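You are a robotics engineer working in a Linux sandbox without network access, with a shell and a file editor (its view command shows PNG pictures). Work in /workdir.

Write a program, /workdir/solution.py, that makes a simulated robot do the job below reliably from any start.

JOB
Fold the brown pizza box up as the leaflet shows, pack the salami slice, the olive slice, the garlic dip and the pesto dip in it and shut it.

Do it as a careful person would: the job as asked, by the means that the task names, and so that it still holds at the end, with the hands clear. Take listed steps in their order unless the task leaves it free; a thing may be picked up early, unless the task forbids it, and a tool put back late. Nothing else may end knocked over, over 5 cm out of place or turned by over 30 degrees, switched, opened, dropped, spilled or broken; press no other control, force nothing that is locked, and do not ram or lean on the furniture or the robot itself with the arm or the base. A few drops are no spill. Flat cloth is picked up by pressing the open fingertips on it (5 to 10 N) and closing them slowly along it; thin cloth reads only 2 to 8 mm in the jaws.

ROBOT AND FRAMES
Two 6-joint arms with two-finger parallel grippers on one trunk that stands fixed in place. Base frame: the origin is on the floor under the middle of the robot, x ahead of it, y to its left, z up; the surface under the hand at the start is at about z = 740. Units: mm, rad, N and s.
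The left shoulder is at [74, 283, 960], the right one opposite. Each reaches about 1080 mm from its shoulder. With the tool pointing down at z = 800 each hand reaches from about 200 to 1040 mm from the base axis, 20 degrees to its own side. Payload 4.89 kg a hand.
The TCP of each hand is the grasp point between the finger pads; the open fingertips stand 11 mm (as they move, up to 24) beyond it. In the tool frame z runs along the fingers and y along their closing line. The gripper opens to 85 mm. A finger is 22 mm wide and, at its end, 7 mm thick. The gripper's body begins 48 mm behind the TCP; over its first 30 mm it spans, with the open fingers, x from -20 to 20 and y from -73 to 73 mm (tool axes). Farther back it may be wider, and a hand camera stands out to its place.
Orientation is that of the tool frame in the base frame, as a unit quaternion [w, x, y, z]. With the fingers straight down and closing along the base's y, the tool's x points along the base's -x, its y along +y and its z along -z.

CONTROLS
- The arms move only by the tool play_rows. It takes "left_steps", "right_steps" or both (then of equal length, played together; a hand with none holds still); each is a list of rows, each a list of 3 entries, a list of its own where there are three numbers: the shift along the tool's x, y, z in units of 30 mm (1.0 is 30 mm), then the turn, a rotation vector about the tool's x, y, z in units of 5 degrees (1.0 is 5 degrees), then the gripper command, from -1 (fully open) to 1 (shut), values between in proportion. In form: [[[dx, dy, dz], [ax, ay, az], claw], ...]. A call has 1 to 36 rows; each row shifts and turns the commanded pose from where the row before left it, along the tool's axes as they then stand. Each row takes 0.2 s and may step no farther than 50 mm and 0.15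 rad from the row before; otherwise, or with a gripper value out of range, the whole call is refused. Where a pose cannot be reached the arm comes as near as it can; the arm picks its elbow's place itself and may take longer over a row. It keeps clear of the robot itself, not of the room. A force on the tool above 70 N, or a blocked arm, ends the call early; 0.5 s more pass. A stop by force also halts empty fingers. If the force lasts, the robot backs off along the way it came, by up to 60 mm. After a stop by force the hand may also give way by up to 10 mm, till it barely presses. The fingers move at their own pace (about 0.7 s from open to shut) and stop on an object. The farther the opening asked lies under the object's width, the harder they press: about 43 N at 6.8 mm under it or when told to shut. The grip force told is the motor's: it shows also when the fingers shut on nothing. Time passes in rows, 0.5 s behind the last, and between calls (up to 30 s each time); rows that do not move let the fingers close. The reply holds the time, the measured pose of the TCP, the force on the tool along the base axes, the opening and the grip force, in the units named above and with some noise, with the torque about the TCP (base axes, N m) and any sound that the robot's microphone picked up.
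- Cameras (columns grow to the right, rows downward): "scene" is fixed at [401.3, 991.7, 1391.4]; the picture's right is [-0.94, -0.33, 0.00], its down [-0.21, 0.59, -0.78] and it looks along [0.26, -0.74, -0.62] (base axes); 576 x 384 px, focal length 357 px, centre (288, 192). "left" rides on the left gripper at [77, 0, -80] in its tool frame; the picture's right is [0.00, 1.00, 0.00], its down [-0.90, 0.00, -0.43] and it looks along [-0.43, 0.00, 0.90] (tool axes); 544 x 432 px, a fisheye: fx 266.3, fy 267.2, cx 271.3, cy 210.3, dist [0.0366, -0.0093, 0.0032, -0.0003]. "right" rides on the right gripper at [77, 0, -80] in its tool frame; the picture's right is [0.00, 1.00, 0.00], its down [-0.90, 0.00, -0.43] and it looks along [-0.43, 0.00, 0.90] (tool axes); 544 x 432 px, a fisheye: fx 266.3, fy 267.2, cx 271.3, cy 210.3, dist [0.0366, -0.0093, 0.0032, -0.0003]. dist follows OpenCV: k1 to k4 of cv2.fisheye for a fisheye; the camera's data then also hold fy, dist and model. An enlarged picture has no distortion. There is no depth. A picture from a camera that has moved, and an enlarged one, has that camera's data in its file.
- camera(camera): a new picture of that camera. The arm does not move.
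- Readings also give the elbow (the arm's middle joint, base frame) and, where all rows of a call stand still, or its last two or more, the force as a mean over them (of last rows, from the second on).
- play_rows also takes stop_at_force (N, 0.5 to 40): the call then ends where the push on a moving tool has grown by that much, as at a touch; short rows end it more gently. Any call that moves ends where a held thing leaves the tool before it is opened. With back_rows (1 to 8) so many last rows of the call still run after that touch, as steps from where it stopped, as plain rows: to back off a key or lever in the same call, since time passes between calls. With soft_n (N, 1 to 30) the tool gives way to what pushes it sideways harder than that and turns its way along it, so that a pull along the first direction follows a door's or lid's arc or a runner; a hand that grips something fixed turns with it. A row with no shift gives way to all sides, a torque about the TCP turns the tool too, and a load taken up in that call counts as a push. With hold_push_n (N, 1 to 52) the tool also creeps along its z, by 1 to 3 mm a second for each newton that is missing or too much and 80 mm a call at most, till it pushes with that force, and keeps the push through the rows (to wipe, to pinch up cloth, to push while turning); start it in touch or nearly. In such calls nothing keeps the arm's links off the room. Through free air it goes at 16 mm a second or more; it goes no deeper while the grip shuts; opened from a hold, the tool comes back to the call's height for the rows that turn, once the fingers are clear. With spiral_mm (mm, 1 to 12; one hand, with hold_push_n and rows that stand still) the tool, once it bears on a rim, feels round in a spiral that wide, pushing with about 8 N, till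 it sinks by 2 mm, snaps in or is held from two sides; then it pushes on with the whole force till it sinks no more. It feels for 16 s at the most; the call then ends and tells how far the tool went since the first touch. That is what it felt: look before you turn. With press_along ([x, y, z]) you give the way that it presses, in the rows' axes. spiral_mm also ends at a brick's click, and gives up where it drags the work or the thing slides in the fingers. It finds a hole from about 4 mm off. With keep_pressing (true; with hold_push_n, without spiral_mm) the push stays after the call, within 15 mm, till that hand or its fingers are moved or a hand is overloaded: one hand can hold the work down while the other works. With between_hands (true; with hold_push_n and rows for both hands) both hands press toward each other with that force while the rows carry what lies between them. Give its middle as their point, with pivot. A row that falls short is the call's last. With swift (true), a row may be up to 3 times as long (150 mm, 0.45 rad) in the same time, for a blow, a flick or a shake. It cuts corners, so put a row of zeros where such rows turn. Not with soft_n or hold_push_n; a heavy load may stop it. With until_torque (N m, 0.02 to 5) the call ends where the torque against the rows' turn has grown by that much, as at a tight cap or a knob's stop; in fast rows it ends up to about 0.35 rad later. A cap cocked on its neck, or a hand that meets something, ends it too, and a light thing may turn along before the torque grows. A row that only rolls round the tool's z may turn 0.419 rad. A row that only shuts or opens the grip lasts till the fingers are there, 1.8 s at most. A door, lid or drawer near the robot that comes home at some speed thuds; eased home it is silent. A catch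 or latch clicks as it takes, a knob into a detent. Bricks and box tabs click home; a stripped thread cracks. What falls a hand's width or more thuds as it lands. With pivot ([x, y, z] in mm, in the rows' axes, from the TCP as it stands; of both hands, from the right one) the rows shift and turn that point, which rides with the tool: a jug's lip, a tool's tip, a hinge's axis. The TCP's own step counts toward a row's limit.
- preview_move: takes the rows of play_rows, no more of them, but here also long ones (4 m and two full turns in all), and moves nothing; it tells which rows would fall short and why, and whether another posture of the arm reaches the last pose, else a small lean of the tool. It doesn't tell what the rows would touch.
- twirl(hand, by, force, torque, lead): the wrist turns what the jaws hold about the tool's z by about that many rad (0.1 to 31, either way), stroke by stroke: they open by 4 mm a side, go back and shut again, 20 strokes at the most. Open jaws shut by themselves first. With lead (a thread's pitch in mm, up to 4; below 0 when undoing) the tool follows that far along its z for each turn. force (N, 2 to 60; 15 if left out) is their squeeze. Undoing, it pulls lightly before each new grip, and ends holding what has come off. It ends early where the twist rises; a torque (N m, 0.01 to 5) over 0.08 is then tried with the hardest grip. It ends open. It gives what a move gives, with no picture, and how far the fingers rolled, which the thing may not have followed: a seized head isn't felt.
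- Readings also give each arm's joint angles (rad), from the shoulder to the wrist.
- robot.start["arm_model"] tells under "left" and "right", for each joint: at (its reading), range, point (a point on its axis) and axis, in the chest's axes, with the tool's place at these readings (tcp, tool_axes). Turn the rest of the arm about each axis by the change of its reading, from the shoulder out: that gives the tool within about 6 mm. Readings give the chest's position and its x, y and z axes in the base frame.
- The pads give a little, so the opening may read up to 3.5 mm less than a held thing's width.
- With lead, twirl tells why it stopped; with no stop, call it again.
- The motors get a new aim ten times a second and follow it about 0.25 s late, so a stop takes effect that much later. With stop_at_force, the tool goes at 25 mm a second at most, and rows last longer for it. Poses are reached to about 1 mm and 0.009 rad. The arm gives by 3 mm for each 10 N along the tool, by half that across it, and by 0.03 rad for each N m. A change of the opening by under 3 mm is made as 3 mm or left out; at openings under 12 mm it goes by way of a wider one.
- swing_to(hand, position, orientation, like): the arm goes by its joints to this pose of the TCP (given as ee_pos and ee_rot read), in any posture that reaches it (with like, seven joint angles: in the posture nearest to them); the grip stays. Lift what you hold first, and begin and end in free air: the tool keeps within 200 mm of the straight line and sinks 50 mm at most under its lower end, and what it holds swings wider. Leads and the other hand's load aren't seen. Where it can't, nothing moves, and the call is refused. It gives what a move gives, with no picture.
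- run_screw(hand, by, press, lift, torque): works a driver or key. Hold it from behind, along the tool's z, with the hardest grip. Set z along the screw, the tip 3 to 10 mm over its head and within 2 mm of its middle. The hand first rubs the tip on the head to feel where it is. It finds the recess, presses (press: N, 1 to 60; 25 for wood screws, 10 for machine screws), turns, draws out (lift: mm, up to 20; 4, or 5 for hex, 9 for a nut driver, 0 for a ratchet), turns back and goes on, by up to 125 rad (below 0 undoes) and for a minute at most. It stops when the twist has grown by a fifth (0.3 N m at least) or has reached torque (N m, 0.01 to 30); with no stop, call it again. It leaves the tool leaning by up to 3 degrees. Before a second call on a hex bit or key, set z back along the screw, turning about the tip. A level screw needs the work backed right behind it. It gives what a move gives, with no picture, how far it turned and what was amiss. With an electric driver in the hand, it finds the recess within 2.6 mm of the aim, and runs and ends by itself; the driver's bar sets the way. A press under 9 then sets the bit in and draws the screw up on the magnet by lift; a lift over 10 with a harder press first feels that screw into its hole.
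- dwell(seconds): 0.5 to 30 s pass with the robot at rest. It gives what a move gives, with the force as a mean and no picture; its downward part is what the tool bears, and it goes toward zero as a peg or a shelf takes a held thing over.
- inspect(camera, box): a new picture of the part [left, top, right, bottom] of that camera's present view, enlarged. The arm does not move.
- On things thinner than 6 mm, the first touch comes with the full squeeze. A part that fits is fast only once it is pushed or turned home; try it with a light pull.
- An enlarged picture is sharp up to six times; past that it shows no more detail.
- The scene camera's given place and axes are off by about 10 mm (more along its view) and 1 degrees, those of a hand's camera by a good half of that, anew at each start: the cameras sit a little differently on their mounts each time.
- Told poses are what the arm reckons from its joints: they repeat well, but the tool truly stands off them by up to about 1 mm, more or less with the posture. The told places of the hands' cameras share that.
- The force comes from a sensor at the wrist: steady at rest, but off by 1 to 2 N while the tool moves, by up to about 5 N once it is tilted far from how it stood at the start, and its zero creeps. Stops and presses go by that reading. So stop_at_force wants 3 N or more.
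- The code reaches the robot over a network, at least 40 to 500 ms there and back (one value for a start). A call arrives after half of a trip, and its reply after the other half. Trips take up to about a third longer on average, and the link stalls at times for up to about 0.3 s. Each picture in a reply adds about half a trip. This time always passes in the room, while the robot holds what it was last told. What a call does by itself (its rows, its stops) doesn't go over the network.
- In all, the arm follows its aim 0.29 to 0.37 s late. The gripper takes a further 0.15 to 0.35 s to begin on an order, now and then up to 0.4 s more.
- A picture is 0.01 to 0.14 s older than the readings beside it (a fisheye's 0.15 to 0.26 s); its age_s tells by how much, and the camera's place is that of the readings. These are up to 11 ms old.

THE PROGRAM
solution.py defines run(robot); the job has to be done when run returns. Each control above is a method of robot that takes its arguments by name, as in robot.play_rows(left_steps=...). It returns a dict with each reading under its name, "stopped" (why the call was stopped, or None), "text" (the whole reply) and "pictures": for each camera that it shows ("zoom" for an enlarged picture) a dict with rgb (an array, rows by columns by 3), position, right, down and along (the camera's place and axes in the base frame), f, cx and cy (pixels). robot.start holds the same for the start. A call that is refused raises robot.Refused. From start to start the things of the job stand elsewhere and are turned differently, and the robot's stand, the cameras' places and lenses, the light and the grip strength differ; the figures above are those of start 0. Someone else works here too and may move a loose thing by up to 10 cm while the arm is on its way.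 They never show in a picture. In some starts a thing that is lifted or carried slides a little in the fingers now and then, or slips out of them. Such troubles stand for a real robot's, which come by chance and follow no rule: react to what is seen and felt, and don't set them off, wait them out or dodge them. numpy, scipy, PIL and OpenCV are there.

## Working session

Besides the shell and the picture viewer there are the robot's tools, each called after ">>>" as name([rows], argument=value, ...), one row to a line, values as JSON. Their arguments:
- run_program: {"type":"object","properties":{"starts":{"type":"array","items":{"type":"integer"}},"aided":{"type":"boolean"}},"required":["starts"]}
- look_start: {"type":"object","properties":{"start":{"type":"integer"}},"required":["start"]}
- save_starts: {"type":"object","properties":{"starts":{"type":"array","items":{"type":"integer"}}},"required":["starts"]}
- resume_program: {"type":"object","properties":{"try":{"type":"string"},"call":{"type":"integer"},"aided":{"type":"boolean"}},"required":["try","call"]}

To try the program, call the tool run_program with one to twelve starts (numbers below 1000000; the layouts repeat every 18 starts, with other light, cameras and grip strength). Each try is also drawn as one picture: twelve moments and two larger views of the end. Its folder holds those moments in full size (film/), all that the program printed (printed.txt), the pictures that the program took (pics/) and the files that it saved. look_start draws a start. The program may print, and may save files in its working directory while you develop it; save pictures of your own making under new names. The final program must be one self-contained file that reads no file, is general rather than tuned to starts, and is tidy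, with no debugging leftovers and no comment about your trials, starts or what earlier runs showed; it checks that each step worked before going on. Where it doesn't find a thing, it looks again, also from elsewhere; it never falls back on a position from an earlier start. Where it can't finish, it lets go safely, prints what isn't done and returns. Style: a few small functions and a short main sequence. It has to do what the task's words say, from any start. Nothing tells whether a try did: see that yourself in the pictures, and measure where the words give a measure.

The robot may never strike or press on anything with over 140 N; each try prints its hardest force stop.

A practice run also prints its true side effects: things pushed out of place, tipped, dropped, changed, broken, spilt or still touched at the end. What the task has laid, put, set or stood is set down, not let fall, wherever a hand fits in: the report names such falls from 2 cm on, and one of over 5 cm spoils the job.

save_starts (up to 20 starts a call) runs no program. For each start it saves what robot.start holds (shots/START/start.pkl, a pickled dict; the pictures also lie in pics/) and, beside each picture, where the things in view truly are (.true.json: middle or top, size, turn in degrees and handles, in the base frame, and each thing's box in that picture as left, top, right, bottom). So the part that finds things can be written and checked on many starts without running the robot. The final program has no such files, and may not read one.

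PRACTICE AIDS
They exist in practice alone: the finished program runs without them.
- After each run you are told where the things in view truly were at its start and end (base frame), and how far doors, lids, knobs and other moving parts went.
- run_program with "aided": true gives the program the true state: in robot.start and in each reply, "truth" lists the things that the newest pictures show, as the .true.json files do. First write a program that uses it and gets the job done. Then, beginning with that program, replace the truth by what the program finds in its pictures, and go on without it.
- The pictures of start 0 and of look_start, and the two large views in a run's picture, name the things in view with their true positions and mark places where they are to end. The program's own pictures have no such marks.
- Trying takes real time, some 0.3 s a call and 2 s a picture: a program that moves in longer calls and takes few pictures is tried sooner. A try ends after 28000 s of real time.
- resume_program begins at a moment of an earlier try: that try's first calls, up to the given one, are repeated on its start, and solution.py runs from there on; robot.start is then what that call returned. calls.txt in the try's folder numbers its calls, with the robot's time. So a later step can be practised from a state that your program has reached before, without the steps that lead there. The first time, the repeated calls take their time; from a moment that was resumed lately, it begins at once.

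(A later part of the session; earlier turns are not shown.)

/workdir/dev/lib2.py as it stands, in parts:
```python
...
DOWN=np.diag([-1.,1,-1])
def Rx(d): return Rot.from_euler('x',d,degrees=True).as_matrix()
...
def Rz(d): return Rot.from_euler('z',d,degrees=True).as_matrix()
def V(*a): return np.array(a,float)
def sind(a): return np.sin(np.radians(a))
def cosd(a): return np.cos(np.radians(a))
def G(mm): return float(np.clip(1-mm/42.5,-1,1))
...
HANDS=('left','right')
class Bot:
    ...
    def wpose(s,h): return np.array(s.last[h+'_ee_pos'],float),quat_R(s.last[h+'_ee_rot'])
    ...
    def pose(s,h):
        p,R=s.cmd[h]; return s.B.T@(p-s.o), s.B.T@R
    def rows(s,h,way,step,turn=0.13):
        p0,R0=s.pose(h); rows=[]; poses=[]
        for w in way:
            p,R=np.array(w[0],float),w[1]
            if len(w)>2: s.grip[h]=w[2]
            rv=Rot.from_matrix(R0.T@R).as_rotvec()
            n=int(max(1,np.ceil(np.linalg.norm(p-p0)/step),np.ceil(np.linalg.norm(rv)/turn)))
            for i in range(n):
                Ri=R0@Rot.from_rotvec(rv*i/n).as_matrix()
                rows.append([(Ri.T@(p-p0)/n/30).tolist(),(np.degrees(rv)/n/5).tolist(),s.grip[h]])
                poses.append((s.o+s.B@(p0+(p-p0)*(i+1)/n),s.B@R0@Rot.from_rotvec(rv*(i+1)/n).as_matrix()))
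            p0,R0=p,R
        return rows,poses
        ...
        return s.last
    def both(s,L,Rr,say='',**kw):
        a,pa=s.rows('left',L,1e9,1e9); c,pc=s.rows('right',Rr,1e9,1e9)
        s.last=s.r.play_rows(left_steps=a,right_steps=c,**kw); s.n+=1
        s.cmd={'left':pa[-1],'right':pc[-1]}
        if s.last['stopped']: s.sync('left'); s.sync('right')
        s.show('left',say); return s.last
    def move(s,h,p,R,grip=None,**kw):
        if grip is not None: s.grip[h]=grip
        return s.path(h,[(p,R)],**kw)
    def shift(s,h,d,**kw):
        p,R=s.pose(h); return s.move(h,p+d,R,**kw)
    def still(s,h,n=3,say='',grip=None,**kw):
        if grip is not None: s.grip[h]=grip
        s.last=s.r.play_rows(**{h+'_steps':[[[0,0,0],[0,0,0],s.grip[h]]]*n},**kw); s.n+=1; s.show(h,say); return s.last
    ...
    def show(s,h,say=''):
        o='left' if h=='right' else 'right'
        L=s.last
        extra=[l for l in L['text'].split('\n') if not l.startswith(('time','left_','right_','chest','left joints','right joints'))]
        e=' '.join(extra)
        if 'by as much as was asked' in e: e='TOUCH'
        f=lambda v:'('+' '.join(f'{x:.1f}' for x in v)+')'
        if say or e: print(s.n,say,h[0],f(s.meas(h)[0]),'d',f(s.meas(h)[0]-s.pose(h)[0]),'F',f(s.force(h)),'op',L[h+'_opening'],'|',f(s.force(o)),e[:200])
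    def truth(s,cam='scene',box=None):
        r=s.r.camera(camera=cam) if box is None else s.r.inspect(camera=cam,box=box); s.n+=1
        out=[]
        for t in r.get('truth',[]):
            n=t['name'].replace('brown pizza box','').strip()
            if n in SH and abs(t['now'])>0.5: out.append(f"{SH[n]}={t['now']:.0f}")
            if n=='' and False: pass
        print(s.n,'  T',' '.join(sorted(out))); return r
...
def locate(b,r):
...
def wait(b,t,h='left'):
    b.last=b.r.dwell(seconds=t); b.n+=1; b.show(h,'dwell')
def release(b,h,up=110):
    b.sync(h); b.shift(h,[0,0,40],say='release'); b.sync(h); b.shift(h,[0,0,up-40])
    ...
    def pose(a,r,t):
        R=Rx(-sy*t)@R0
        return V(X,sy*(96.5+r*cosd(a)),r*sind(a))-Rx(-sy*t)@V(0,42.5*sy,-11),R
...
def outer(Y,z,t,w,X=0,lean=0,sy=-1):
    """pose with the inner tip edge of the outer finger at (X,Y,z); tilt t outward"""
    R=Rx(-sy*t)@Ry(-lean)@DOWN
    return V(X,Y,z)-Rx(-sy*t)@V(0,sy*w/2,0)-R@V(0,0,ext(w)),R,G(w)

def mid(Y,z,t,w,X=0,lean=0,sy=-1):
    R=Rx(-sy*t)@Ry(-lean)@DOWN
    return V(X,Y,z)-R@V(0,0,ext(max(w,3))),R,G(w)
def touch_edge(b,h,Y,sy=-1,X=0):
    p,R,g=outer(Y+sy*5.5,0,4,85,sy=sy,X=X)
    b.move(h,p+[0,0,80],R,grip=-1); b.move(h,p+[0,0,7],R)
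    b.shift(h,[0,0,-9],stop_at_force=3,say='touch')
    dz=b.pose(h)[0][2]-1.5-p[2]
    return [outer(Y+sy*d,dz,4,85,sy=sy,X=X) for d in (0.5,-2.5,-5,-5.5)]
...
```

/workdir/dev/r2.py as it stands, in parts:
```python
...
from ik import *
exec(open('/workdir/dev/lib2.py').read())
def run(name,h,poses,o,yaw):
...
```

View /workdir/dev/m.png

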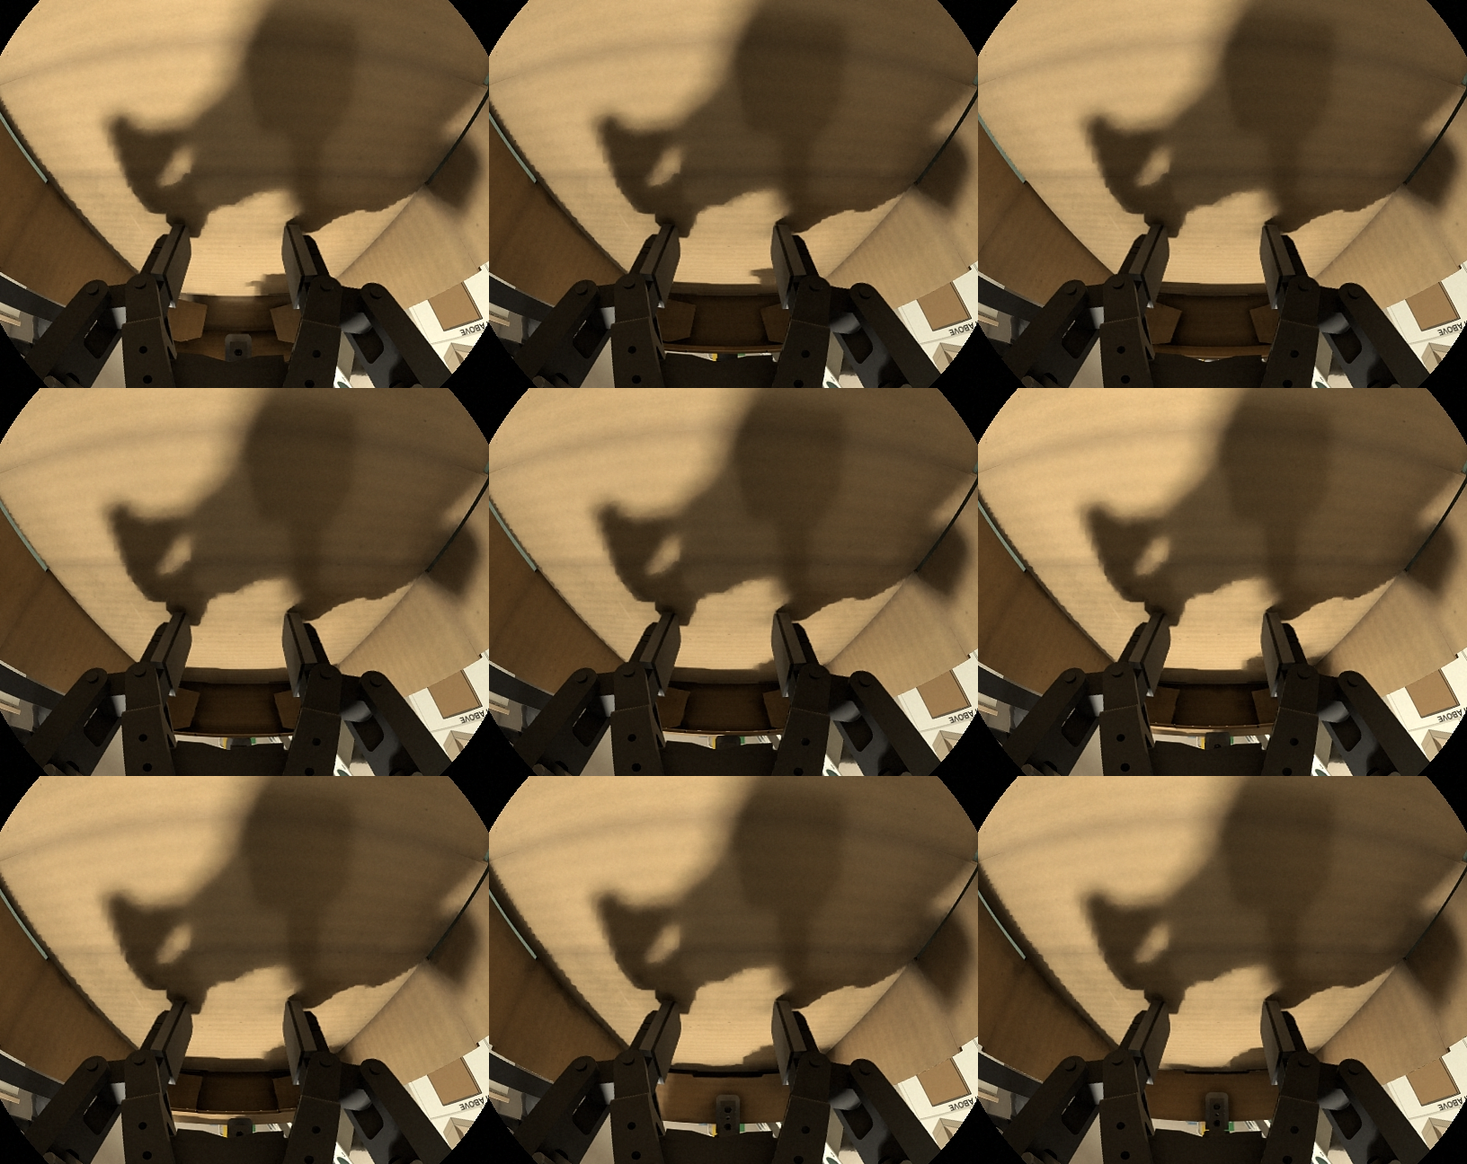

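```bash
cd /workdir
python3 - <<'E'
s=open('dev/lib2.py').read()
a=s.index('    def rows(s'); c=s.index('    def both(s')
s=s[:a]+'''    def rows(s,h,way,step,turn=0.13,blend=False):
        p0,R0=s.pose(h); rows=[]; poses=[]
        for w in way:
            p,R=np.array(w[0],float),w[1]; g0=s.grip[h]
            if len(w)>2: s.grip[h]=w[2]
            rv=Rot.from_matrix(R0.T@R).as_rotvec()
            n=int(max(1,np.ceil(np.linalg.norm(p-p0)/step),np.ceil(np.linalg.norm(rv)/turn)))
            for i in range(n):
                Ri=R0@Rot.from_rotvec(rv*i/n).as_matrix()
                g=g0+(s.grip[h]-g0)*(i+1)/n if blend else s.grip[h]
                rows.append([(Ri.T@(p-p0)/n/30).tolist(),(np.degrees(rv)/n/5).tolist(),g])
                poses.append((s.o+s.B@(p0+(p-p0)*(i+1)/n),s.B@R0@Rot.from_rotvec(rv*(i+1)/n).as_matrix()))
            p0,R0=p,R
        return rows,poses
    def path(s,h,way,step=40,say='',turn=0.13,blend=False,**kw):
        import re
        rows,poses=s.rows(h,way,step,turn,blend)
        for i in range(0,len(rows),36):
            s.last=s.r.play_rows(**{h+'_steps':rows[i:i+36]},**kw); s.n+=1
            s.cmd[h]=poses[min(i+35,len(rows)-1)]
            if s.last['stopped'] or 'out of reach' in s.last['text']: s.cmd[h]=s.wpose(h)
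            s.show(h,say)
            if 'passed its limit' in s.last['text']: raise SystemExit('force stop')
            m=re.search(r'stopped in row (\\d+).*held thing left',s.last['text'])
            if m:
                k=i+int(m[1])-1
                return s.path(h,[(s.B.T@(p-s.o),s.B.T@R,r[2]) for (p,R),r in zip(poses[k:],rows[k:])],step=45,say=say,turn=0.145,**kw)
            if s.last['stopped']: break
        return s.last
'''+s[c:]
s+='''
def corner(b,h='right'):
    way=touch_edge(b,h,-155)
    def arc(a):
        r=np.interp(a,[40,90],[53,40]); t=np.interp(a,[30,90],[4,30])
        return outer(-96.5-r*cosd(a)-np.interp(a,[40,90],[0,2]),r*sind(a),t,85)
    b.path(h,way+[arc(a) for a in (3,7,12,18,25,32,40,50,60,70,80,90)],say='90'); b.truth('left')
'''
open('dev/lib2.py','w').write(s)
E
cat > dev/exp.py <<'E'
def run(robot):
    b=Bot(robot); b.grip['left']=G(50); locate(b,b.truth('right')); h='right'
    corner(b)
    for z,t,w,l in ((38,40,42,10),(36,25,39,15),(35,10,33,20),(29,0,22,22),(25,0,13,22)):
        b.path(h,[outer(-98.5,z,t,w,lean=l)],step=2.5,turn=0.05,blend=True,say=f'{z} {t} {w}'); b.truth('left')
    print('CHECK',b.n)
    release(b,'left',130)
    R=Rx(-15)@Rz(-90)@DOWN
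    p=V(65,-93,56)-R@V(0,0,24.4)
    b.move('left',p+[0,0,50],R,grip=1); b.move('left',p+[0,0,8],R,say='above')
    b.shift('left',[0,0,-20],stop_at_force=5,say='touch'); b.truth('right')
    for f in (15,25,35,45):
        b.still('left',n=6,hold_push_n=f,keep_pressing=True,press_along=(R.T@V(0,0,-1)).tolist(),say=f'press {f}'); b.truth('right')
    b.path(h,[mid(-93,25,0,3,lean=22)]*4,say='pinch'); b.truth('right')
    release(b,'left')
    b.path(h,[mid(-93,25,0,40,lean=22)]*4,say='open'); b.truth('right')
    print('CHECK',b.n)
E
cat dev/lib2.py dev/exp.py > solution.py
```

```text
(no output)
```

>>> resume_program(try="024_start12", call=72, aided=true)

```text
start 12: the program ran to its end; ended at 220 s after 37 calls; force stops 0; side effects: pizza box inner is still touched; picture: runs/026_start12/film.png
truly, at the start (base frame, mm): brown pizza box middle [814.0, 304.0, 741.0], turned 33.0 degrees; salami slice middle [791.0, -80.0, 760.0], turned -78.0 degrees; brown pizza box inside top [813.0, 306.0, 743.0], turned 33.0 degrees; olive slice middle [871.0, -64.0, 760.0], turned -78.0 degrees; garlic dip middle [946.0, -13.0, 763.0], turned -78.0 degrees; pesto dip middle [999.0, -74.0, 763.0], turned -78.0 degrees; brown pizza box left lid wing middle [593.0, 449.0, 741.0], turned to 0.0 degrees (shut 90.0, open 0.0); bristle head middle [678.0, -325.0, 759.0], turned -90.0 degrees; soap valve middle [748.0, -255.0, 752.0], turned -90.0 degrees; brown pizza box left back ear middle [651.0, 343.0, 741.0], turned to 0.0 degrees (shut 90.0, open 0.0); pump spring middle [778.0, -325.0, 753.0], turned -90.0 degrees; brown pizza box lid middle [685.0, 504.0, 741.0], turned to -0.0 degrees (shut 90.0, open 0.0); brown pizza box back wall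 middle [748.0, 407.0, 741.0], turned to -0.0 degrees (shut 90.0, open 0.0); pump piston middle [848.0, -280.0, 754.0], turned -90.0 degrees; brown pizza box left side middle [716.0, 241.0, 741.0], turned to 0.0 degrees (shut 90.0, open 0.0); brown pizza box lid flap middle [624.0, 598.0, 741.0], turned to 0.0 degrees (shut 90.0, open 0.0)
truly, at the end (base frame, mm): brown pizza box middle [765.0, 229.0, 741.0], turned 0.0 degrees; salami slice middle [791.0, -80.0, 760.0], turned -78.0 degrees; brown pizza box inside top [765.0, 231.0, 743.0], turned 0.0 degrees; olive slice middle [871.0, -64.0, 760.0], turned -78.0 degrees; garlic dip middle [946.0, -13.0, 763.0], turned -78.0 degrees; pesto dip middle [999.0, -74.0, 763.0], turned -78.0 degrees; brown pizza box wall top middle [765.0, 132.0, 794.0], turned to 41.7 degrees (shut 90.0, open 0.0); brown pizza box inner wall middle [765.0, 151.0, 779.0], turned to 97.6 degrees (shut 90.0, open 0.0); brown pizza box front wall middle [765.0, 131.0, 767.0], turned to 86.4 degrees (shut 90.0, open 0.0); brown pizza box left front ear middle [702.0, 135.0, 768.0], turned to 89.2 degrees (shut 90.0, open 0.0); brown pizza box right front ear middle [829.0, 136.0, 768.0], turned to 89.2 degrees (shut 90.0, open 0.0); brown pizza box left side middle [672.0, 229.0, 767.0], turned to 87.4 degrees (shut 90.0, open 0.0); brown pizza box right side middle [857.0, 230.0, 767.0], turned to 87.4 degrees (shut 90.0, open 0.0); brown pizza box back wall middle [764.0, 351.0, 741.0], turned to 0.0 degrees (shut 90.0, open 0.0); brown pizza box left back ear middle [671.0, 350.0, 766.0], turned to -0.7 degrees (shut 90.0, open 0.0); brown pizza box right back ear middle [857.0, 351.0, 766.0], turned to -1.0 degrees (shut 90.0, open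 0.0)
truly, parts that move: brown pizza box left lid wing turns from 90 (shut) to 0 (open) degrees: 0 at the start, 0 to 0 on the way, 0 at the end; brown pizza box left back ear turns from 90 (shut) to 0 (open) degrees: 0 at the start, -0.7 to 0 on the way, -0.7 at the end; brown pizza box lid turns from 90 (shut) to 0 (open) degrees: -0 at the start, -0 to -0 on the way, -0 at the end; brown pizza box back wall turns from 90 (shut) to 0 (open) degrees: -0 at the start, -2.1 to 0.4 on the way, 0 at the end; brown pizza box left side turns from 90 (shut) to 0 (open) degrees: 0 at the start, 0 to 88.2 on the way, 87.4 at the end; brown pizza box lid flap turns from 90 (shut) to 0 (open) degrees: 0 at the start, 0 to 0 on the way, 0 at the end; brown pizza box inner wall turns from 90 (shut) to 0 (open) degrees: 88.1 at the start, 84.7 to 124.9 on the way, 97.6 at the end; brown pizza box front wall turns from 90 (shut) to 0 (open) degrees: -0 at the start, -0 to 90.5 on the way, 86.4 at the end
  T FW=86 IW=86 LBE=-1 LFE=89 LS=81 RBE=-1 RFE=91 RS=77 WT=3
7 38 40 42 r (-3.7 -97.7 68.8) d (0.2 -1.0 0.4) F (2.7 -1.4 0.6) op 42.4 | (-4.5 -0.4 44.2) 
8   T FW=87 IW=85 LBE=-1 LFE=89 LS=81 RBE=-1 RFE=89 RS=78 WT=3
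9 36 25 39 r (-5.7 -90.0 68.2) d (0.3 0.1 3.9) F (-0.0 -0.1 7.2) op 40.0 | (-4.0 0.0 44.0) 
10   T FW=89 IW=95 LBE=-1 LFE=89 LS=81 RBE=-1 RFE=91 RS=79 WT=2
11 35 10 33 r (-8.0 -86.3 62.4) d (0.0 -0.2 2.7) F (-0.8 -3.6 6.1) op 31.6 | (-4.1 -0.3 43.5) 
12   T FW=89 IW=110 LBE=-1 LFE=90 LS=82 RBE=-1 RFE=90 RS=82 WT=8
13 29 0 22 r (-9.2 -84.2 59.1) d (-0.1 3.3 7.5) F (1.7 8.5 12.6) op 28.3 | (-3.9 -0.6 44.1) 
14   T FW=90 IW=118 LBE=-1 LFE=90 LS=84 RBE=-1 RFE=90 RS=84 WT=18
15 25 0 13 r (-9.5 -87.4 59.3) d (-0.3 4.6 11.4) F (-0.4 9.7 18.1) op 22.3 | (-3.9 -0.3 43.1) 
16   T FW=90 IW=120 LBE=-1 LFE=90 LS=85 RBE=-1 RFE=90 RS=85 WT=25
CHECK 16
17 release l (-2.5 58.1 43.2) d (0.0 0.0 0.0) F (0.4 -0.6 -1.6) op 49.6 | (1.5 -0.1 1.8) stopped in row 1 (left hand): the held thing left the tool; the commanded pose is now the measured one
18 release l (-1.2 59.7 65.0) d (-0.9 0.0 0.3) F (0.6 -1.2 -1.7) op 49.6 | (1.8 0.3 0.8) 
21 above l (66.9 -85.0 89.8) d (1.9 1.7 2.2) F (4.9 -0.7 3.3) op 0.0 | (-1.6 -1.0 1.0) 
22 touch l (65.5 -85.5 80.0) d (0.0 0.0 0.0) F (0.9 -0.4 0.8) op 0.0 | (1.3 0.3 0.9) TOUCH
23   T FW=90 IW=125 LFE=90 LS=87 RBE=-1 RFE=90 RS=87 WT=37
24 press 15 l (65.6 -85.6 79.6) d (0.1 -0.1 -0.4) F (-3.3 -0.1 15.1) op 0.0 | (2.7 0.1 1.1) 
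25   T FW=90 IW=125 LFE=90 LS=87 RBE=-1 RFE=90 RS=87 WT=37
26 press 25 l (65.8 -85.4 79.4) d (0.3 0.1 -0.6) F (-6.4 0.2 24.2) op 0.0 | (4.1 -0.2 1.1) 
27   T FW=90 IW=124 LFE=90 LS=87 RBE=-1 RFE=90 RS=87 WT=39
28 press 35 l (66.0 -85.2 79.1) d (0.5 0.3 -0.9) F (-8.9 1.4 34.9) op 0.0 | (5.1 -1.0 1.1) 
29   T BW=-1 FW=90 IW=122 LFE=90 LS=88 RBE=-1 RFE=90 RS=88 WT=43
30 press 45 l (67.0 -83.9 77.8) d (1.5 1.6 -2.2) F (-1.8 1.9 5.4) op 0.0 | (2.1 -1.2 2.1) stopped in row 6 (right hand): the held thing left the tool; the commanded pose is now the measured one
31   T FW=89 IW=102 LFE=90 LS=88 RBE=-1 RFE=90 RS=88 WT=66
32 pinch r (-8.9 -91.3 57.6) d (0.3 1.7 9.8) F (4.1 -2.0 2.3) op 9.2 | (-1.4 2.8 4.9) 
33   T FW=90 IW=114 LFE=90 LS=88 RBE=-1 RFE=90 RS=88 WT=65
34 release l (66.4 -85.0 103.5) d (-0.8 -1.9 -14.3) F (4.2 1.2 -26.8) op 0.0 | (-1.5 -1.9 25.0) 
36 open r (-9.3 -91.1 55.7) d (-0.7 1.9 9.6) F (2.2 0.5 1.9) op 40.0 | (0.6 -0.2 -1.0) 
37   T FW=86 IW=98 LBE=-1 LFE=89 LS=87 RBE=-1 RFE=89 RS=87 WT=42
CHECK 37
```

```bash
cd /workdir; d=$(ls -d runs/* | tail -1); head -18 $d/printed.txt | cut -c1-230
```

```text
1   T IW=88 LBE=-1 LFE=86 LS=82 RBE=-1 RFE=80 RS=78 WT=4
   at [763.2 230.4 740. ] 0.61
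4 touch r (0.0 -118.2 13.9) d (0.0 0.0 0.0) F (0.8 -0.0 1.4) op 85.2 | (-4.1 -1.0 44.6) TOUCH
5 90 r (0.7 -68.5 71.8) d (0.7 -1.4 1.2) F (1.2 -3.3 1.6) op 85.2 | (-4.2 0.1 44.1) 
6   T FW=86 IW=86 LBE=-1 LFE=89 LS=81 RBE=-1 RFE=91 RS=77 WT=3
7 38 40 42 r (-3.7 -97.7 68.8) d (0.2 -1.0 0.4) F (2.7 -1.4 0.6) op 42.4 | (-4.5 -0.4 44.2) 
8   T FW=87 IW=85 LBE=-1 LFE=89 LS=81 RBE=-1 RFE=89 RS=78 WT=3
9 36 25 39 r (-5.7 -90.0 68.2) d (0.3 0.1 3.9) F (-0.0 -0.1 7.2) op 40.0 | (-4.0 0.0 44.0) 
10   T FW=89 IW=95 LBE=-1 LFE=89 LS=81 RBE=-1 RFE=91 RS=79 WT=2
11 35 10 33 r (-8.0 -86.3 62.4) d (0.0 -0.2 2.7) F (-0.8 -3.6 6.1) op 31.6 | (-4.1 -0.3 43.5) 
12   T FW=89 IW=110 LBE=-1 LFE=90 LS=82 RBE=-1 RFE=90 RS=82 WT=8
13 29 0 22 r (-9.2 -84.2 59.1) d (-0.1 3.3 7.5) F (1.7 8.5 12.6) op 28.3 | (-3.9 -0.6 44.1) 
14   T FW=90 IW=118 LBE=-1 LFE=90 LS=84 RBE=-1 RFE=90 RS=84 WT=18
15 25 0 13 r (-9.5 -87.4 59.3) d (-0.3 4.6 11.4) F (-0.4 9.7 18.1) op 22.3 | (-3.9 -0.3 43.1) 
16   T FW=90 IW=120 LBE=-1 LFE=90 LS=85 RBE=-1 RFE=90 RS=85 WT=25
CHECK 16
17 release l (-2.5 58.1 43.2) d (0.0 0.0 0.0) F (0.4 -0.6 -1.6) op 49.6 | (1.5 -0.1 1.8) stopped in row 1 (left hand): the held thing left the tool; the commanded pose is now the measured one
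18 release l (-1.2 59.7 65.0) d (-0.9 0.0 0.3) F (0.6 -1.2 -1.7) op 49.6 | (1.8 0.3 0.8) 
```

```bash
cd /workdir
python3 - <<'E'
s=open('dev/lib2.py').read()
s=s.replace("""            if s.last['stopped'] or 'out of reach' in s.last['text']: s.cmd[h]=s.wpose(h)
""","""            if 'out of reach' in s.last['text']: s.cmd[h]=s.wpose(h)
            if s.last['stopped']: s.cmd={k:s.wpose(k) for k in HANDS}
""")
open('dev/lib2.py','w').write(s)
E
cat > dev/exp.py <<'E'
def run(robot):
    b=Bot(robot); b.grip['left']=G(50); locate(b,b.truth('right')); h='right'
    way=touch_edge(b,h,-200.5)
    def arc(a):
        r=104-np.interp(a,[3,8,17,25,60,90],[5.5,4,3.5,4,14,14]); t=np.interp(a,[1.5,5,12,25,60,90],[4,12,28,30,30,15])
        return outer(-96.5-r*cosd(a),r*sind(a)-0.5,t,85)
    b.path(h,way,say='pre')
    for A in ((1.5,3,5),(6.5,8),(10,12),(14,17),(21,25),(30,35,42),(50,60),(70,80,88)):
        b.path(h,[arc(a) for a in A],say=f'{A[-1]}',turn=0.07); b.truth('left')
    print('CHECK',b.n)
    def top(a): return outer(-98+44*sind(a),51+44*cosd(a)+3*sind(a),np.interp(a,[0,60],[15,4]),85)
    for A in ((5,10,20),(30,40),(50,60),(70,80)):
        b.path(h,[top(a) for a in A],say=f'top {A[-1]}'); b.truth('left')
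E
cat dev/lib2.py dev/exp.py > solution.py
```

```text
(no output)
```

>>> resume_program(try="024_start12", call=65, aided=true)

```text
start 12: the program ran to its end; ended at 175 s after 29 calls; force stops 0; side effects: pizza box is still touched; picture: runs/027_start12/film.png
truly, at the start (base frame, mm): brown pizza box middle [814.0, 304.0, 741.0], turned 33.0 degrees; salami slice middle [791.0, -80.0, 760.0], turned -78.0 degrees; brown pizza box inside top [813.0, 306.0, 743.0], turned 33.0 degrees; olive slice middle [871.0, -64.0, 760.0], turned -78.0 degrees; garlic dip middle [946.0, -13.0, 763.0], turned -78.0 degrees; pesto dip middle [999.0, -74.0, 763.0], turned -78.0 degrees; brown pizza box left lid wing middle [593.0, 449.0, 741.0], turned to 0.0 degrees (shut 90.0, open 0.0); bristle head middle [678.0, -325.0, 759.0], turned -90.0 degrees; soap valve middle [748.0, -255.0, 752.0], turned -90.0 degrees; brown pizza box left back ear middle [651.0, 343.0, 741.0], turned to 0.0 degrees (shut 90.0, open 0.0); pump spring middle [778.0, -325.0, 753.0], turned -90.0 degrees; brown pizza box lid middle [685.0, 504.0, 741.0], turned to -0.0 degrees (shut 90.0, open 0.0); brown pizza box back wall middle [748.0, 407.0, 741.0], turned to -0.0 degrees (shut 90.0, open 0.0); pump piston middle [848.0, -280.0, 754.0], turned -90.0 degrees; brown pizza box left side middle [716.0, 241.0, 741.0], turned to 0.0 degrees (shut 90.0, open 0.0); brown pizza box lid flap middle [624.0, 598.0, 741.0], turned to 0.0 degrees (shut 90.0, open 0.0)
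truly, at the end (base frame, mm): brown pizza box middle [763.0, 230.0, 741.0], turned 1.0 degrees; salami slice middle [791.0, -80.0, 760.0], turned -78.0 degrees; brown pizza box inside top [763.0, 232.0, 743.0], turned 1.0 degrees; olive slice middle [871.0, -64.0, 760.0], turned -78.0 degrees; garlic dip middle [946.0, -13.0, 763.0], turned -78.0 degrees; pesto dip middle [999.0, -74.0, 763.0], turned -78.0 degrees; brown pizza box back wall middle [762.0, 352.0, 742.0], turned to 0.4 degrees (shut 90.0, open 0.0); brown pizza box left side middle [668.0, 229.0, 766.0], turned to 81.6 degrees (shut 90.0, open 0.0); brown pizza box right side middle [860.0, 232.0, 766.0], turned to 78.0 degrees (shut 90.0, open 0.0); brown pizza box left back ear middle [666.0, 351.0, 766.0], turned to -0.7 degrees (shut 90.0, open 0.0); brown pizza box left front ear middle [698.0, 134.0, 771.0], turned to 85.6 degrees (shut 90.0, open 0.0); brown pizza box right back ear middle [859.0, 353.0, 766.0], turned to -1.0 degrees (shut 90.0, open 0.0); brown pizza box right front ear middle [833.0, 133.0, 772.0], turned to 80.5 degrees (shut 90.0, open 0.0); brown pizza box front wall middle [764.0, 109.0, 742.0], turned to 0.7 degrees (shut 90.0, open 0.0); brown pizza box wall top middle [765.0, 80.0, 743.0], turned to 5.4 degrees (shut 90.0, open 0.0); brown pizza box inner wall middle [765.0, 53.0, 745.0], turned to -1.6 degrees (shut 90.0, open 0.0)
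truly, parts that move: brown pizza box left lid wing turns from 90 (shut) to 0 (open) degrees: 0 at the start, 0 to 0.2 on the way, 0.2 at the end; brown pizza box left back ear turns from 90 (shut) to 0 (open) degrees: 0 at the start, -5.3 to 0 on the way, -0.7 at the end; brown pizza box lid turns from 90 (shut) to 0 (open) degrees: -0 at the start, -0.2 to -0 on the way, -0.2 at the end; brown pizza box back wall turns from 90 (shut) to 0 (open) degrees: -0 at the start, -0 to 0.4 on the way, 0.4 at the end; brown pizza box left side turns from 90 (shut) to 0 (open) degrees: 0 at the start, 0 to 137.1 on the way, 81.6 at the end; brown pizza box lid flap turns from 90 (shut) to 0 (open) degrees: 0 at the start, 0 to 0.1 on the way, 0.1 at the end; brown pizza box right lid wing turns from 90 (shut) to 0 (open) degrees: 0 at the start, 0 to 0.1 on the way, 0.1 at the end; brown pizza box right back ear turns from 90 (shut) to 0 (open) degrees: 0 at the start, -3.1 to 0.1 on the way, -1 at the end
1   T LBE=-1 LFE=86 LS=82 RBE=-1 RFE=80 RS=78
   at [762.4 230.  740. ] 0.77
4 touch r (0.1 -164.4 14.1) d (0.0 0.0 0.0) F (0.7 0.2 1.1) op 85.2 | (-4.9 -1.9 44.5) TOUCH
5 pre r (0.5 -158.5 13.4) d (0.5 -5.2 0.8) F (-0.6 -15.7 3.8) op 85.6 | (-4.3 -1.3 44.1) 
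6 5 r (0.6 -159.7 27.2) d (0.6 -3.8 -0.3) F (1.0 -9.5 0.6) op 85.6 | (-4.4 -0.0 44.3) 
7   T FW=1 IW=3 LBE=-1 LFE=86 LS=82 RBE=-1 RFE=80 RS=78 WT=3
8 8 r (0.4 -161.6 37.8) d (0.4 -2.8 0.4) F (2.4 -6.7 0.5) op 85.6 | (-4.7 -0.2 44.0) 
9   T FW=4 IW=4 LBE=-1 LFE=86 LS=82 RBE=-1 RFE=80 RS=78 WT=4
10 12 r (0.1 -164.2 50.2) d (0.1 -2.1 0.4) F (2.4 -6.5 0.8) op 85.6 | (-4.7 0.1 44.4) 
11   T FW=6 IW=5 LBE=-1 LFE=86 LS=82 RBE=-1 RFE=80 RS=78 WT=6
12 17 r (0.2 -162.3 58.5) d (0.2 -1.8 -0.3) F (1.9 -6.4 1.0) op 85.6 | (-4.4 -0.4 44.5) 
13   T FW=8 IW=7 LBE=-1 LFE=86 LS=82 RBE=-1 RFE=80 RS=78 WT=8
14 25 r (0.2 -157.7 72.5) d (0.2 -2.0 0.1) F (0.2 -6.5 1.4) op 85.6 | (-4.3 0.2 44.6) 
15   T FW=13 IW=10 LBE=-1 LFE=86 LS=82 RBE=-1 RFE=80 RS=78 WT=11
16 42 r (-1.3 -135.1 93.5) d (-1.3 0.7 -0.3) F (1.1 -0.0 0.4) op 85.2 | (-4.5 -0.6 44.5) 
17   T FW=1 IW=-2 LBE=-1 LFE=86 LS=82 RBE=-1 RFE=80 RS=78 WT=5
18 60 r (-0.9 -110.2 107.9) d (-0.9 -0.1 -0.1) F (0.8 0.1 0.0) op 85.2 | (-4.2 -0.2 43.8) 
19   T FW=1 IW=-2 LBE=-1 LFE=86 LS=82 RBE=-1 RFE=80 RS=78 WT=5
20 88 r (-1.1 -61.9 111.2) d (-1.1 -0.1 -0.3) F (1.7 0.3 0.1) op 85.2 | (-4.2 -1.3 44.4) 
21   T FW=1 IW=-2 LBE=-1 LFE=86 LS=82 RBE=-1 RFE=80 RS=78 WT=5
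CHECK 21
22 top 20 r (-0.9 -43.5 112.0) d (-0.9 -0.1 -0.3) F (0.9 0.1 0.3) op 85.2 | (-4.6 -0.5 44.1) 
23   T FW=1 IW=-2 LBE=-1 LFE=86 LS=82 RBE=-1 RFE=80 RS=78 WT=5
24 top 40 r (-1.0 -29.0 103.6) d (-1.0 0.0 0.6) F (0.4 -0.2 0.6) op 85.2 | (-4.6 -0.5 44.8) 
25   T FW=1 IW=-2 LBE=-1 LFE=86 LS=82 RBE=-1 RFE=80 RS=78 WT=5
26 top 60 r (-1.8 -27.3 100.1) d (0.0 0.0 0.0) F (0.8 0.1 0.5) op 85.2 | (-4.4 -0.4 44.4) right hand out of reach, approached as far as the arm can: row 1 (row 1: joint 3 at its end (1 is at the shoulder); short by 6.0 mm and 0.017 rad)
27   T FW=1 IW=-2 LBE=-1 LFE=86 LS=82 RBE=-1 RFE=80 RS=78 WT=5
28 top 80 r (-3.1 -26.4 98.3) d (0.0 0.0 0.0) F (0.9 -0.1 0.5) op 85.2 | (-4.0 -0.7 44.2) right hand out of reach, approached as far as the arm can: row 1 (row 1: joint 3 at its end (1 is at the shoulder); short by 19.0 mm and 0.052 rad)
29   T FW=1 IW=-2 LBE=-1 LFE=86 LS=82 RBE=-1 RFE=80 RS=78 WT=5
```

```bash
cd /workdir; cat >> dev/lib2.py <<'E'
def walltop(b,a0,h='right',full=True):
    way=touch_edge(b,h,-200.5)
    def arc(a):
        r=104-np.interp(a,[3,8,17,25],[5.5,4.5,4,4.5]); t=np.interp(a,[1.5,5,12,25],[4,12,26,30])
        return -96.5-r*cosd(a),r*sind(a)-0.5,t
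    way+=[outer(*arc(a),85) for a in (1.5,3,5,8,11,14,17,20,23) if a<=a0]
    b.path(h,way,say='a0',turn=0.07); b.truth('left')
    Y,z,t=arc(a0)
    for d in (3,6,12):
        b.path(h,[outer(Y+d,z+d*.15,t,85)],step=1.5,say=f'in {d}'); b.truth('left')
    def top(a): return outer(-146.5-42*cosd(a),42*sind(a)+np.interp(a,[90,150],[0,5]),np.interp(a,[70,110],[t,4]),85)
    b.path(h,[top(a) for a in (70,80,90)],say='90'); b.truth('left')
    if full:
        b.path(h,[top(a) for a in (105,120,135,150)],say='150'); b.truth('left')
        wait(b,10,h)
        b.path(h,[top(a) for a in (130,110,95)]+[outer(-160,40,4,85)],say='off'); b.truth('right')
E
cat > dev/exp.py <<'E'
def run(robot):
    b=Bot(robot); b.grip['left']=G(50); locate(b,b.truth('right')); h='right'
    walltop(b,20)
    print('CHECK',b.n)
E
cat dev/lib2.py dev/exp.py > solution.py
```

```text
(no output)
```

>>> resume_program(try="024_start12", call=65, aided=true)

```text
start 12: the program ran to its end; ended at 181 s after 19 calls; force stops 0; side effects: pizza box is still touched; pizza box inner is still touched; picture: runs/028_start12/film.png
truly, at the start (base frame, mm): brown pizza box middle [814.0, 304.0, 741.0], turned 33.0 degrees; salami slice middle [791.0, -80.0, 760.0], turned -78.0 degrees; brown pizza box inside top [813.0, 306.0, 743.0], turned 33.0 degrees; olive slice middle [871.0, -64.0, 760.0], turned -78.0 degrees; garlic dip middle [946.0, -13.0, 763.0], turned -78.0 degrees; pesto dip middle [999.0, -74.0, 763.0], turned -78.0 degrees; brown pizza box left lid wing middle [593.0, 449.0, 741.0], turned to 0.0 degrees (shut 90.0, open 0.0); bristle head middle [678.0, -325.0, 759.0], turned -90.0 degrees; soap valve middle [748.0, -255.0, 752.0], turned -90.0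 degrees; brown pizza box left back ear middle [651.0, 343.0, 741.0], turned to 0.0 degrees (shut 90.0, open 0.0); pump spring middle [778.0, -325.0, 753.0], turned -90.0 degrees; brown pizza box lid middle [685.0, 504.0, 741.0], turned to -0.0 degrees (shut 90.0, open 0.0); brown pizza box back wall middle [748.0, 407.0, 741.0], turned to -0.0 degrees (shut 90.0, open 0.0); pump piston middle [848.0, -280.0, 754.0], turned -90.0 degrees; brown pizza box left side middle [716.0, 241.0, 741.0], turned to 0.0 degrees (shut 90.0, open 0.0); brown pizza box lid flap middle [624.0, 598.0, 741.0], turned to 0.0 degrees (shut 90.0, open 0.0)
truly, at the end (base frame, mm): brown pizza box middle [763.0, 231.0, 741.0], turned 1.0 degrees; salami slice middle [791.0, -80.0, 760.0], turned -78.0 degrees; brown pizza box inside top [763.0, 233.0, 743.0], turned 1.0 degrees; olive slice middle [871.0, -64.0, 760.0], turned -78.0 degrees; garlic dip middle [946.0, -13.0, 763.0], turned -78.0 degrees; pesto dip middle [999.0, -74.0, 763.0], turned -78.0 degrees; brown pizza box wall top middle [765.0, 94.0, 777.0], turned to 16.3 degrees (shut 90.0, open 0.0); brown pizza box inner wall middle [765.0, 79.0, 800.0], turned to 1.5 degrees (shut 90.0, open 0.0); brown pizza box front wall middle [765.0, 115.0, 758.0], turned to 40.2 degrees (shut 90.0, open 0.0); brown pizza box back wall middle [762.0, 353.0, 742.0], turned to 0.4 degrees (shut 90.0, open 0.0); brown pizza box left front ear middle [698.0, 134.0, 771.0], turned to 85.6 degrees (shut 90.0, open 0.0); brown pizza box right front ear middle [834.0, 134.0, 772.0], turned to 80.5 degrees (shut 90.0, open 0.0); brown pizza box left side middle [668.0, 230.0, 766.0], turned to 81.6 degrees (shut 90.0, open 0.0); brown pizza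 box left back ear middle [666.0, 351.0, 766.0], turned to -0.7 degrees (shut 90.0, open 0.0); brown pizza box right side middle [861.0, 232.0, 766.0], turned to 77.1 degrees (shut 90.0, open 0.0); brown pizza box right back ear middle [859.0, 353.0, 766.0], turned to -1.0 degrees (shut 90.0, open 0.0)
truly, parts that move: brown pizza box left lid wing turns from 90 (shut) to 0 (open) degrees: 0 at the start, 0 to 0 on the way, 0 at the end; brown pizza box left back ear turns from 90 (shut) to 0 (open) degrees: 0 at the start, -0.8 to 0 on the way, -0.7 at the end; brown pizza box lid turns from 90 (shut) to 0 (open) degrees: -0 at the start, -0 to -0 on the way, -0 at the end; brown pizza box back wall turns from 90 (shut) to 0 (open) degrees: -0 at the start, -0 to 0.4 on the way, 0.4 at the end; brown pizza box left side turns from 90 (shut) to 0 (open) degrees: 0 at the start, 0 to 81.6 on the way, 81.6 at the end; brown pizza box lid flap turns from 90 (shut) to 0 (open) degrees: 0 at the start, 0 to 0 on the way, 0 at the end; brown pizza box right front ear turns from 90 (shut) to 0 (open) degrees: 80.5 at the start, 80.5 to 84.1 on the way, 80.5 at the end; brown pizza box right side turns from 90 (shut) to 0 (open) degrees: 78 at the start, 77.1 to 78 on the way, 77.1 at the end
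1   T LBE=-1 LFE=86 LS=82 RBE=-1 RFE=80 RS=78
   at [762.4 230.  740. ] 0.77
4 touch r (-0.6 -163.9 13.9) d (0.0 0.0 0.0) F (0.6 -0.0 0.9) op 85.2 | (-4.4 -1.9 44.5) TOUCH
5 a0 r (0.3 -160.7 63.4) d (0.3 -2.6 0.0) F (2.3 -5.6 0.5) op 85.6 | (-4.6 -0.5 44.5) 
6   T FW=10 IW=8 LBE=-1 LFE=86 LS=82 RBE=-1 RFE=80 RS=78 WT=9
7 in 3 r (0.5 -159.0 64.8) d (0.5 -3.9 1.0) F (-0.4 -9.7 2.4) op 85.6 | (-4.0 -0.5 44.3) 
8   T FW=9 IW=11 LBE=-1 LFE=86 LS=82 RBE=-1 RFE=80 RS=78 WT=11
9 in 6 r (0.5 -156.7 66.3) d (0.5 -4.6 2.0) F (0.6 -11.0 3.6) op 85.6 | (-4.1 -0.2 44.5) 
10   T FW=6 IW=14 LBE=-1 LFE=86 LS=82 RBE=-1 RFE=80 RS=78 WT=16
11 in 12 r (0.7 -150.1 68.0) d (0.7 -4.0 2.8) F (-0.7 -8.8 4.7) op 85.6 | (-3.9 -0.2 44.2) 
12   T IW=14 LBE=-1 LFE=86 LS=82 RBE=-1 RFE=80 RS=78 WT=35
13 90 r (0.0 -111.0 64.8) d (0.0 -2.3 0.6) F (1.3 -5.1 1.8) op 85.2 | (-3.7 -0.8 44.6) 
14   T FW=27 IW=11 LBE=-1 LFE=86 LS=82 RBE=-1 RFE=80 RS=78 WT=36
15 150 r (-0.1 -70.8 49.6) d (-0.1 -2.3 9.9) F (-2.6 -7.2 16.5) op 85.6 | (-3.8 -0.0 43.2) 
16   T FW=70 IW=8 LBE=-1 LFE=86 LS=82 RBE=-1 RFE=84 RS=77 WT=28
17 dwell r (0.2 -70.3 49.7) d (0.2 -1.8 10.0) F (-0.4 -5.6 16.7) op 85.6 | (-3.9 0.6 43.3) 
18 off r (-0.6 -118.4 54.5) d (-0.6 -0.0 0.8) F (0.7 0.5 0.3) op 85.2 | (-4.2 -0.2 43.6) 
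19   T FW=40 IW=2 LBE=-1 LFE=86 LS=82 RBE=-1 RFE=80 RS=77 WT=16
CHECK 19
```

```bash
cd /workdir; cat >> dev/lib2.py <<'E'
def front(b,h='right'):
    way=touch_edge(b,h,-200.5)
    def arc(a):
        r=104-np.interp(a,[3,8,17,25,35,45,60],[5.5,4.5,4,6,12,20,24]); t=np.interp(a,[1.5,5,12,20,45,90],[4,12,30,45,45,30])
        return outer(-96.5-r*cosd(a),r*sind(a)-0.5,t,85)
    b.path(h,way+[arc(a) for a in (1.5,3,5,8,11,14,17,20)],say='20',turn=0.07); b.truth('left')
    for A in ((22.5,25),(28,31),(35,40),(45,52,60),(70,80,88)):
        b.path(h,[arc(a) for a in A],say=f'{A[-1]}',turn=0.07); b.truth('left')
    def top(a): return outer(-96.5+38*sind(a)-2*cosd(a),51.5+38*cosd(a)+2*sind(a),30,85)
    for A in ((0,10,20),(30,45),(60,72)):
        b.path(h,[top(a) for a in A],say=f'top {A[-1]}'); b.truth('left')
    wait(b,10,h)
    b.path(h,[top(45),top(10),outer(-125,95,30,85),outer(-135,115,40,85)],say='off'); b.truth('left')
E
cat > dev/exp.py <<'E'
def run(robot):
    b=Bot(robot); b.grip['left']=G(50); locate(b,b.truth('right')); h='right'
    front(b)
    print('CHECK',b.n)
    b.path(h,[outer(-165,100,52,46),outer(-165,38,52,46)],say='ready'); b.truth('left')
    for Y,z,t,w in ((-120,37,52,46),(-99.5,36,52,46),(-99,35,25,38),(-99,32,5,30),(-99,26,0,20),(-99,24,0,13)):
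        b.path(h,[outer(Y,z,t,w)],step=4,turn=0.05,blend=True,say=f'{Y} {z} {t} {w}'); b.truth('left')
    b.path(h,[mid(-93,24,0,3)]*4,say='pinch'); b.truth('left')
    b.path(h,[mid(-93,24,0,40)]*4,say='open'); b.truth('left')
E
cat dev/lib2.py dev/exp.py > solution.py
```

```text
(no output)
```

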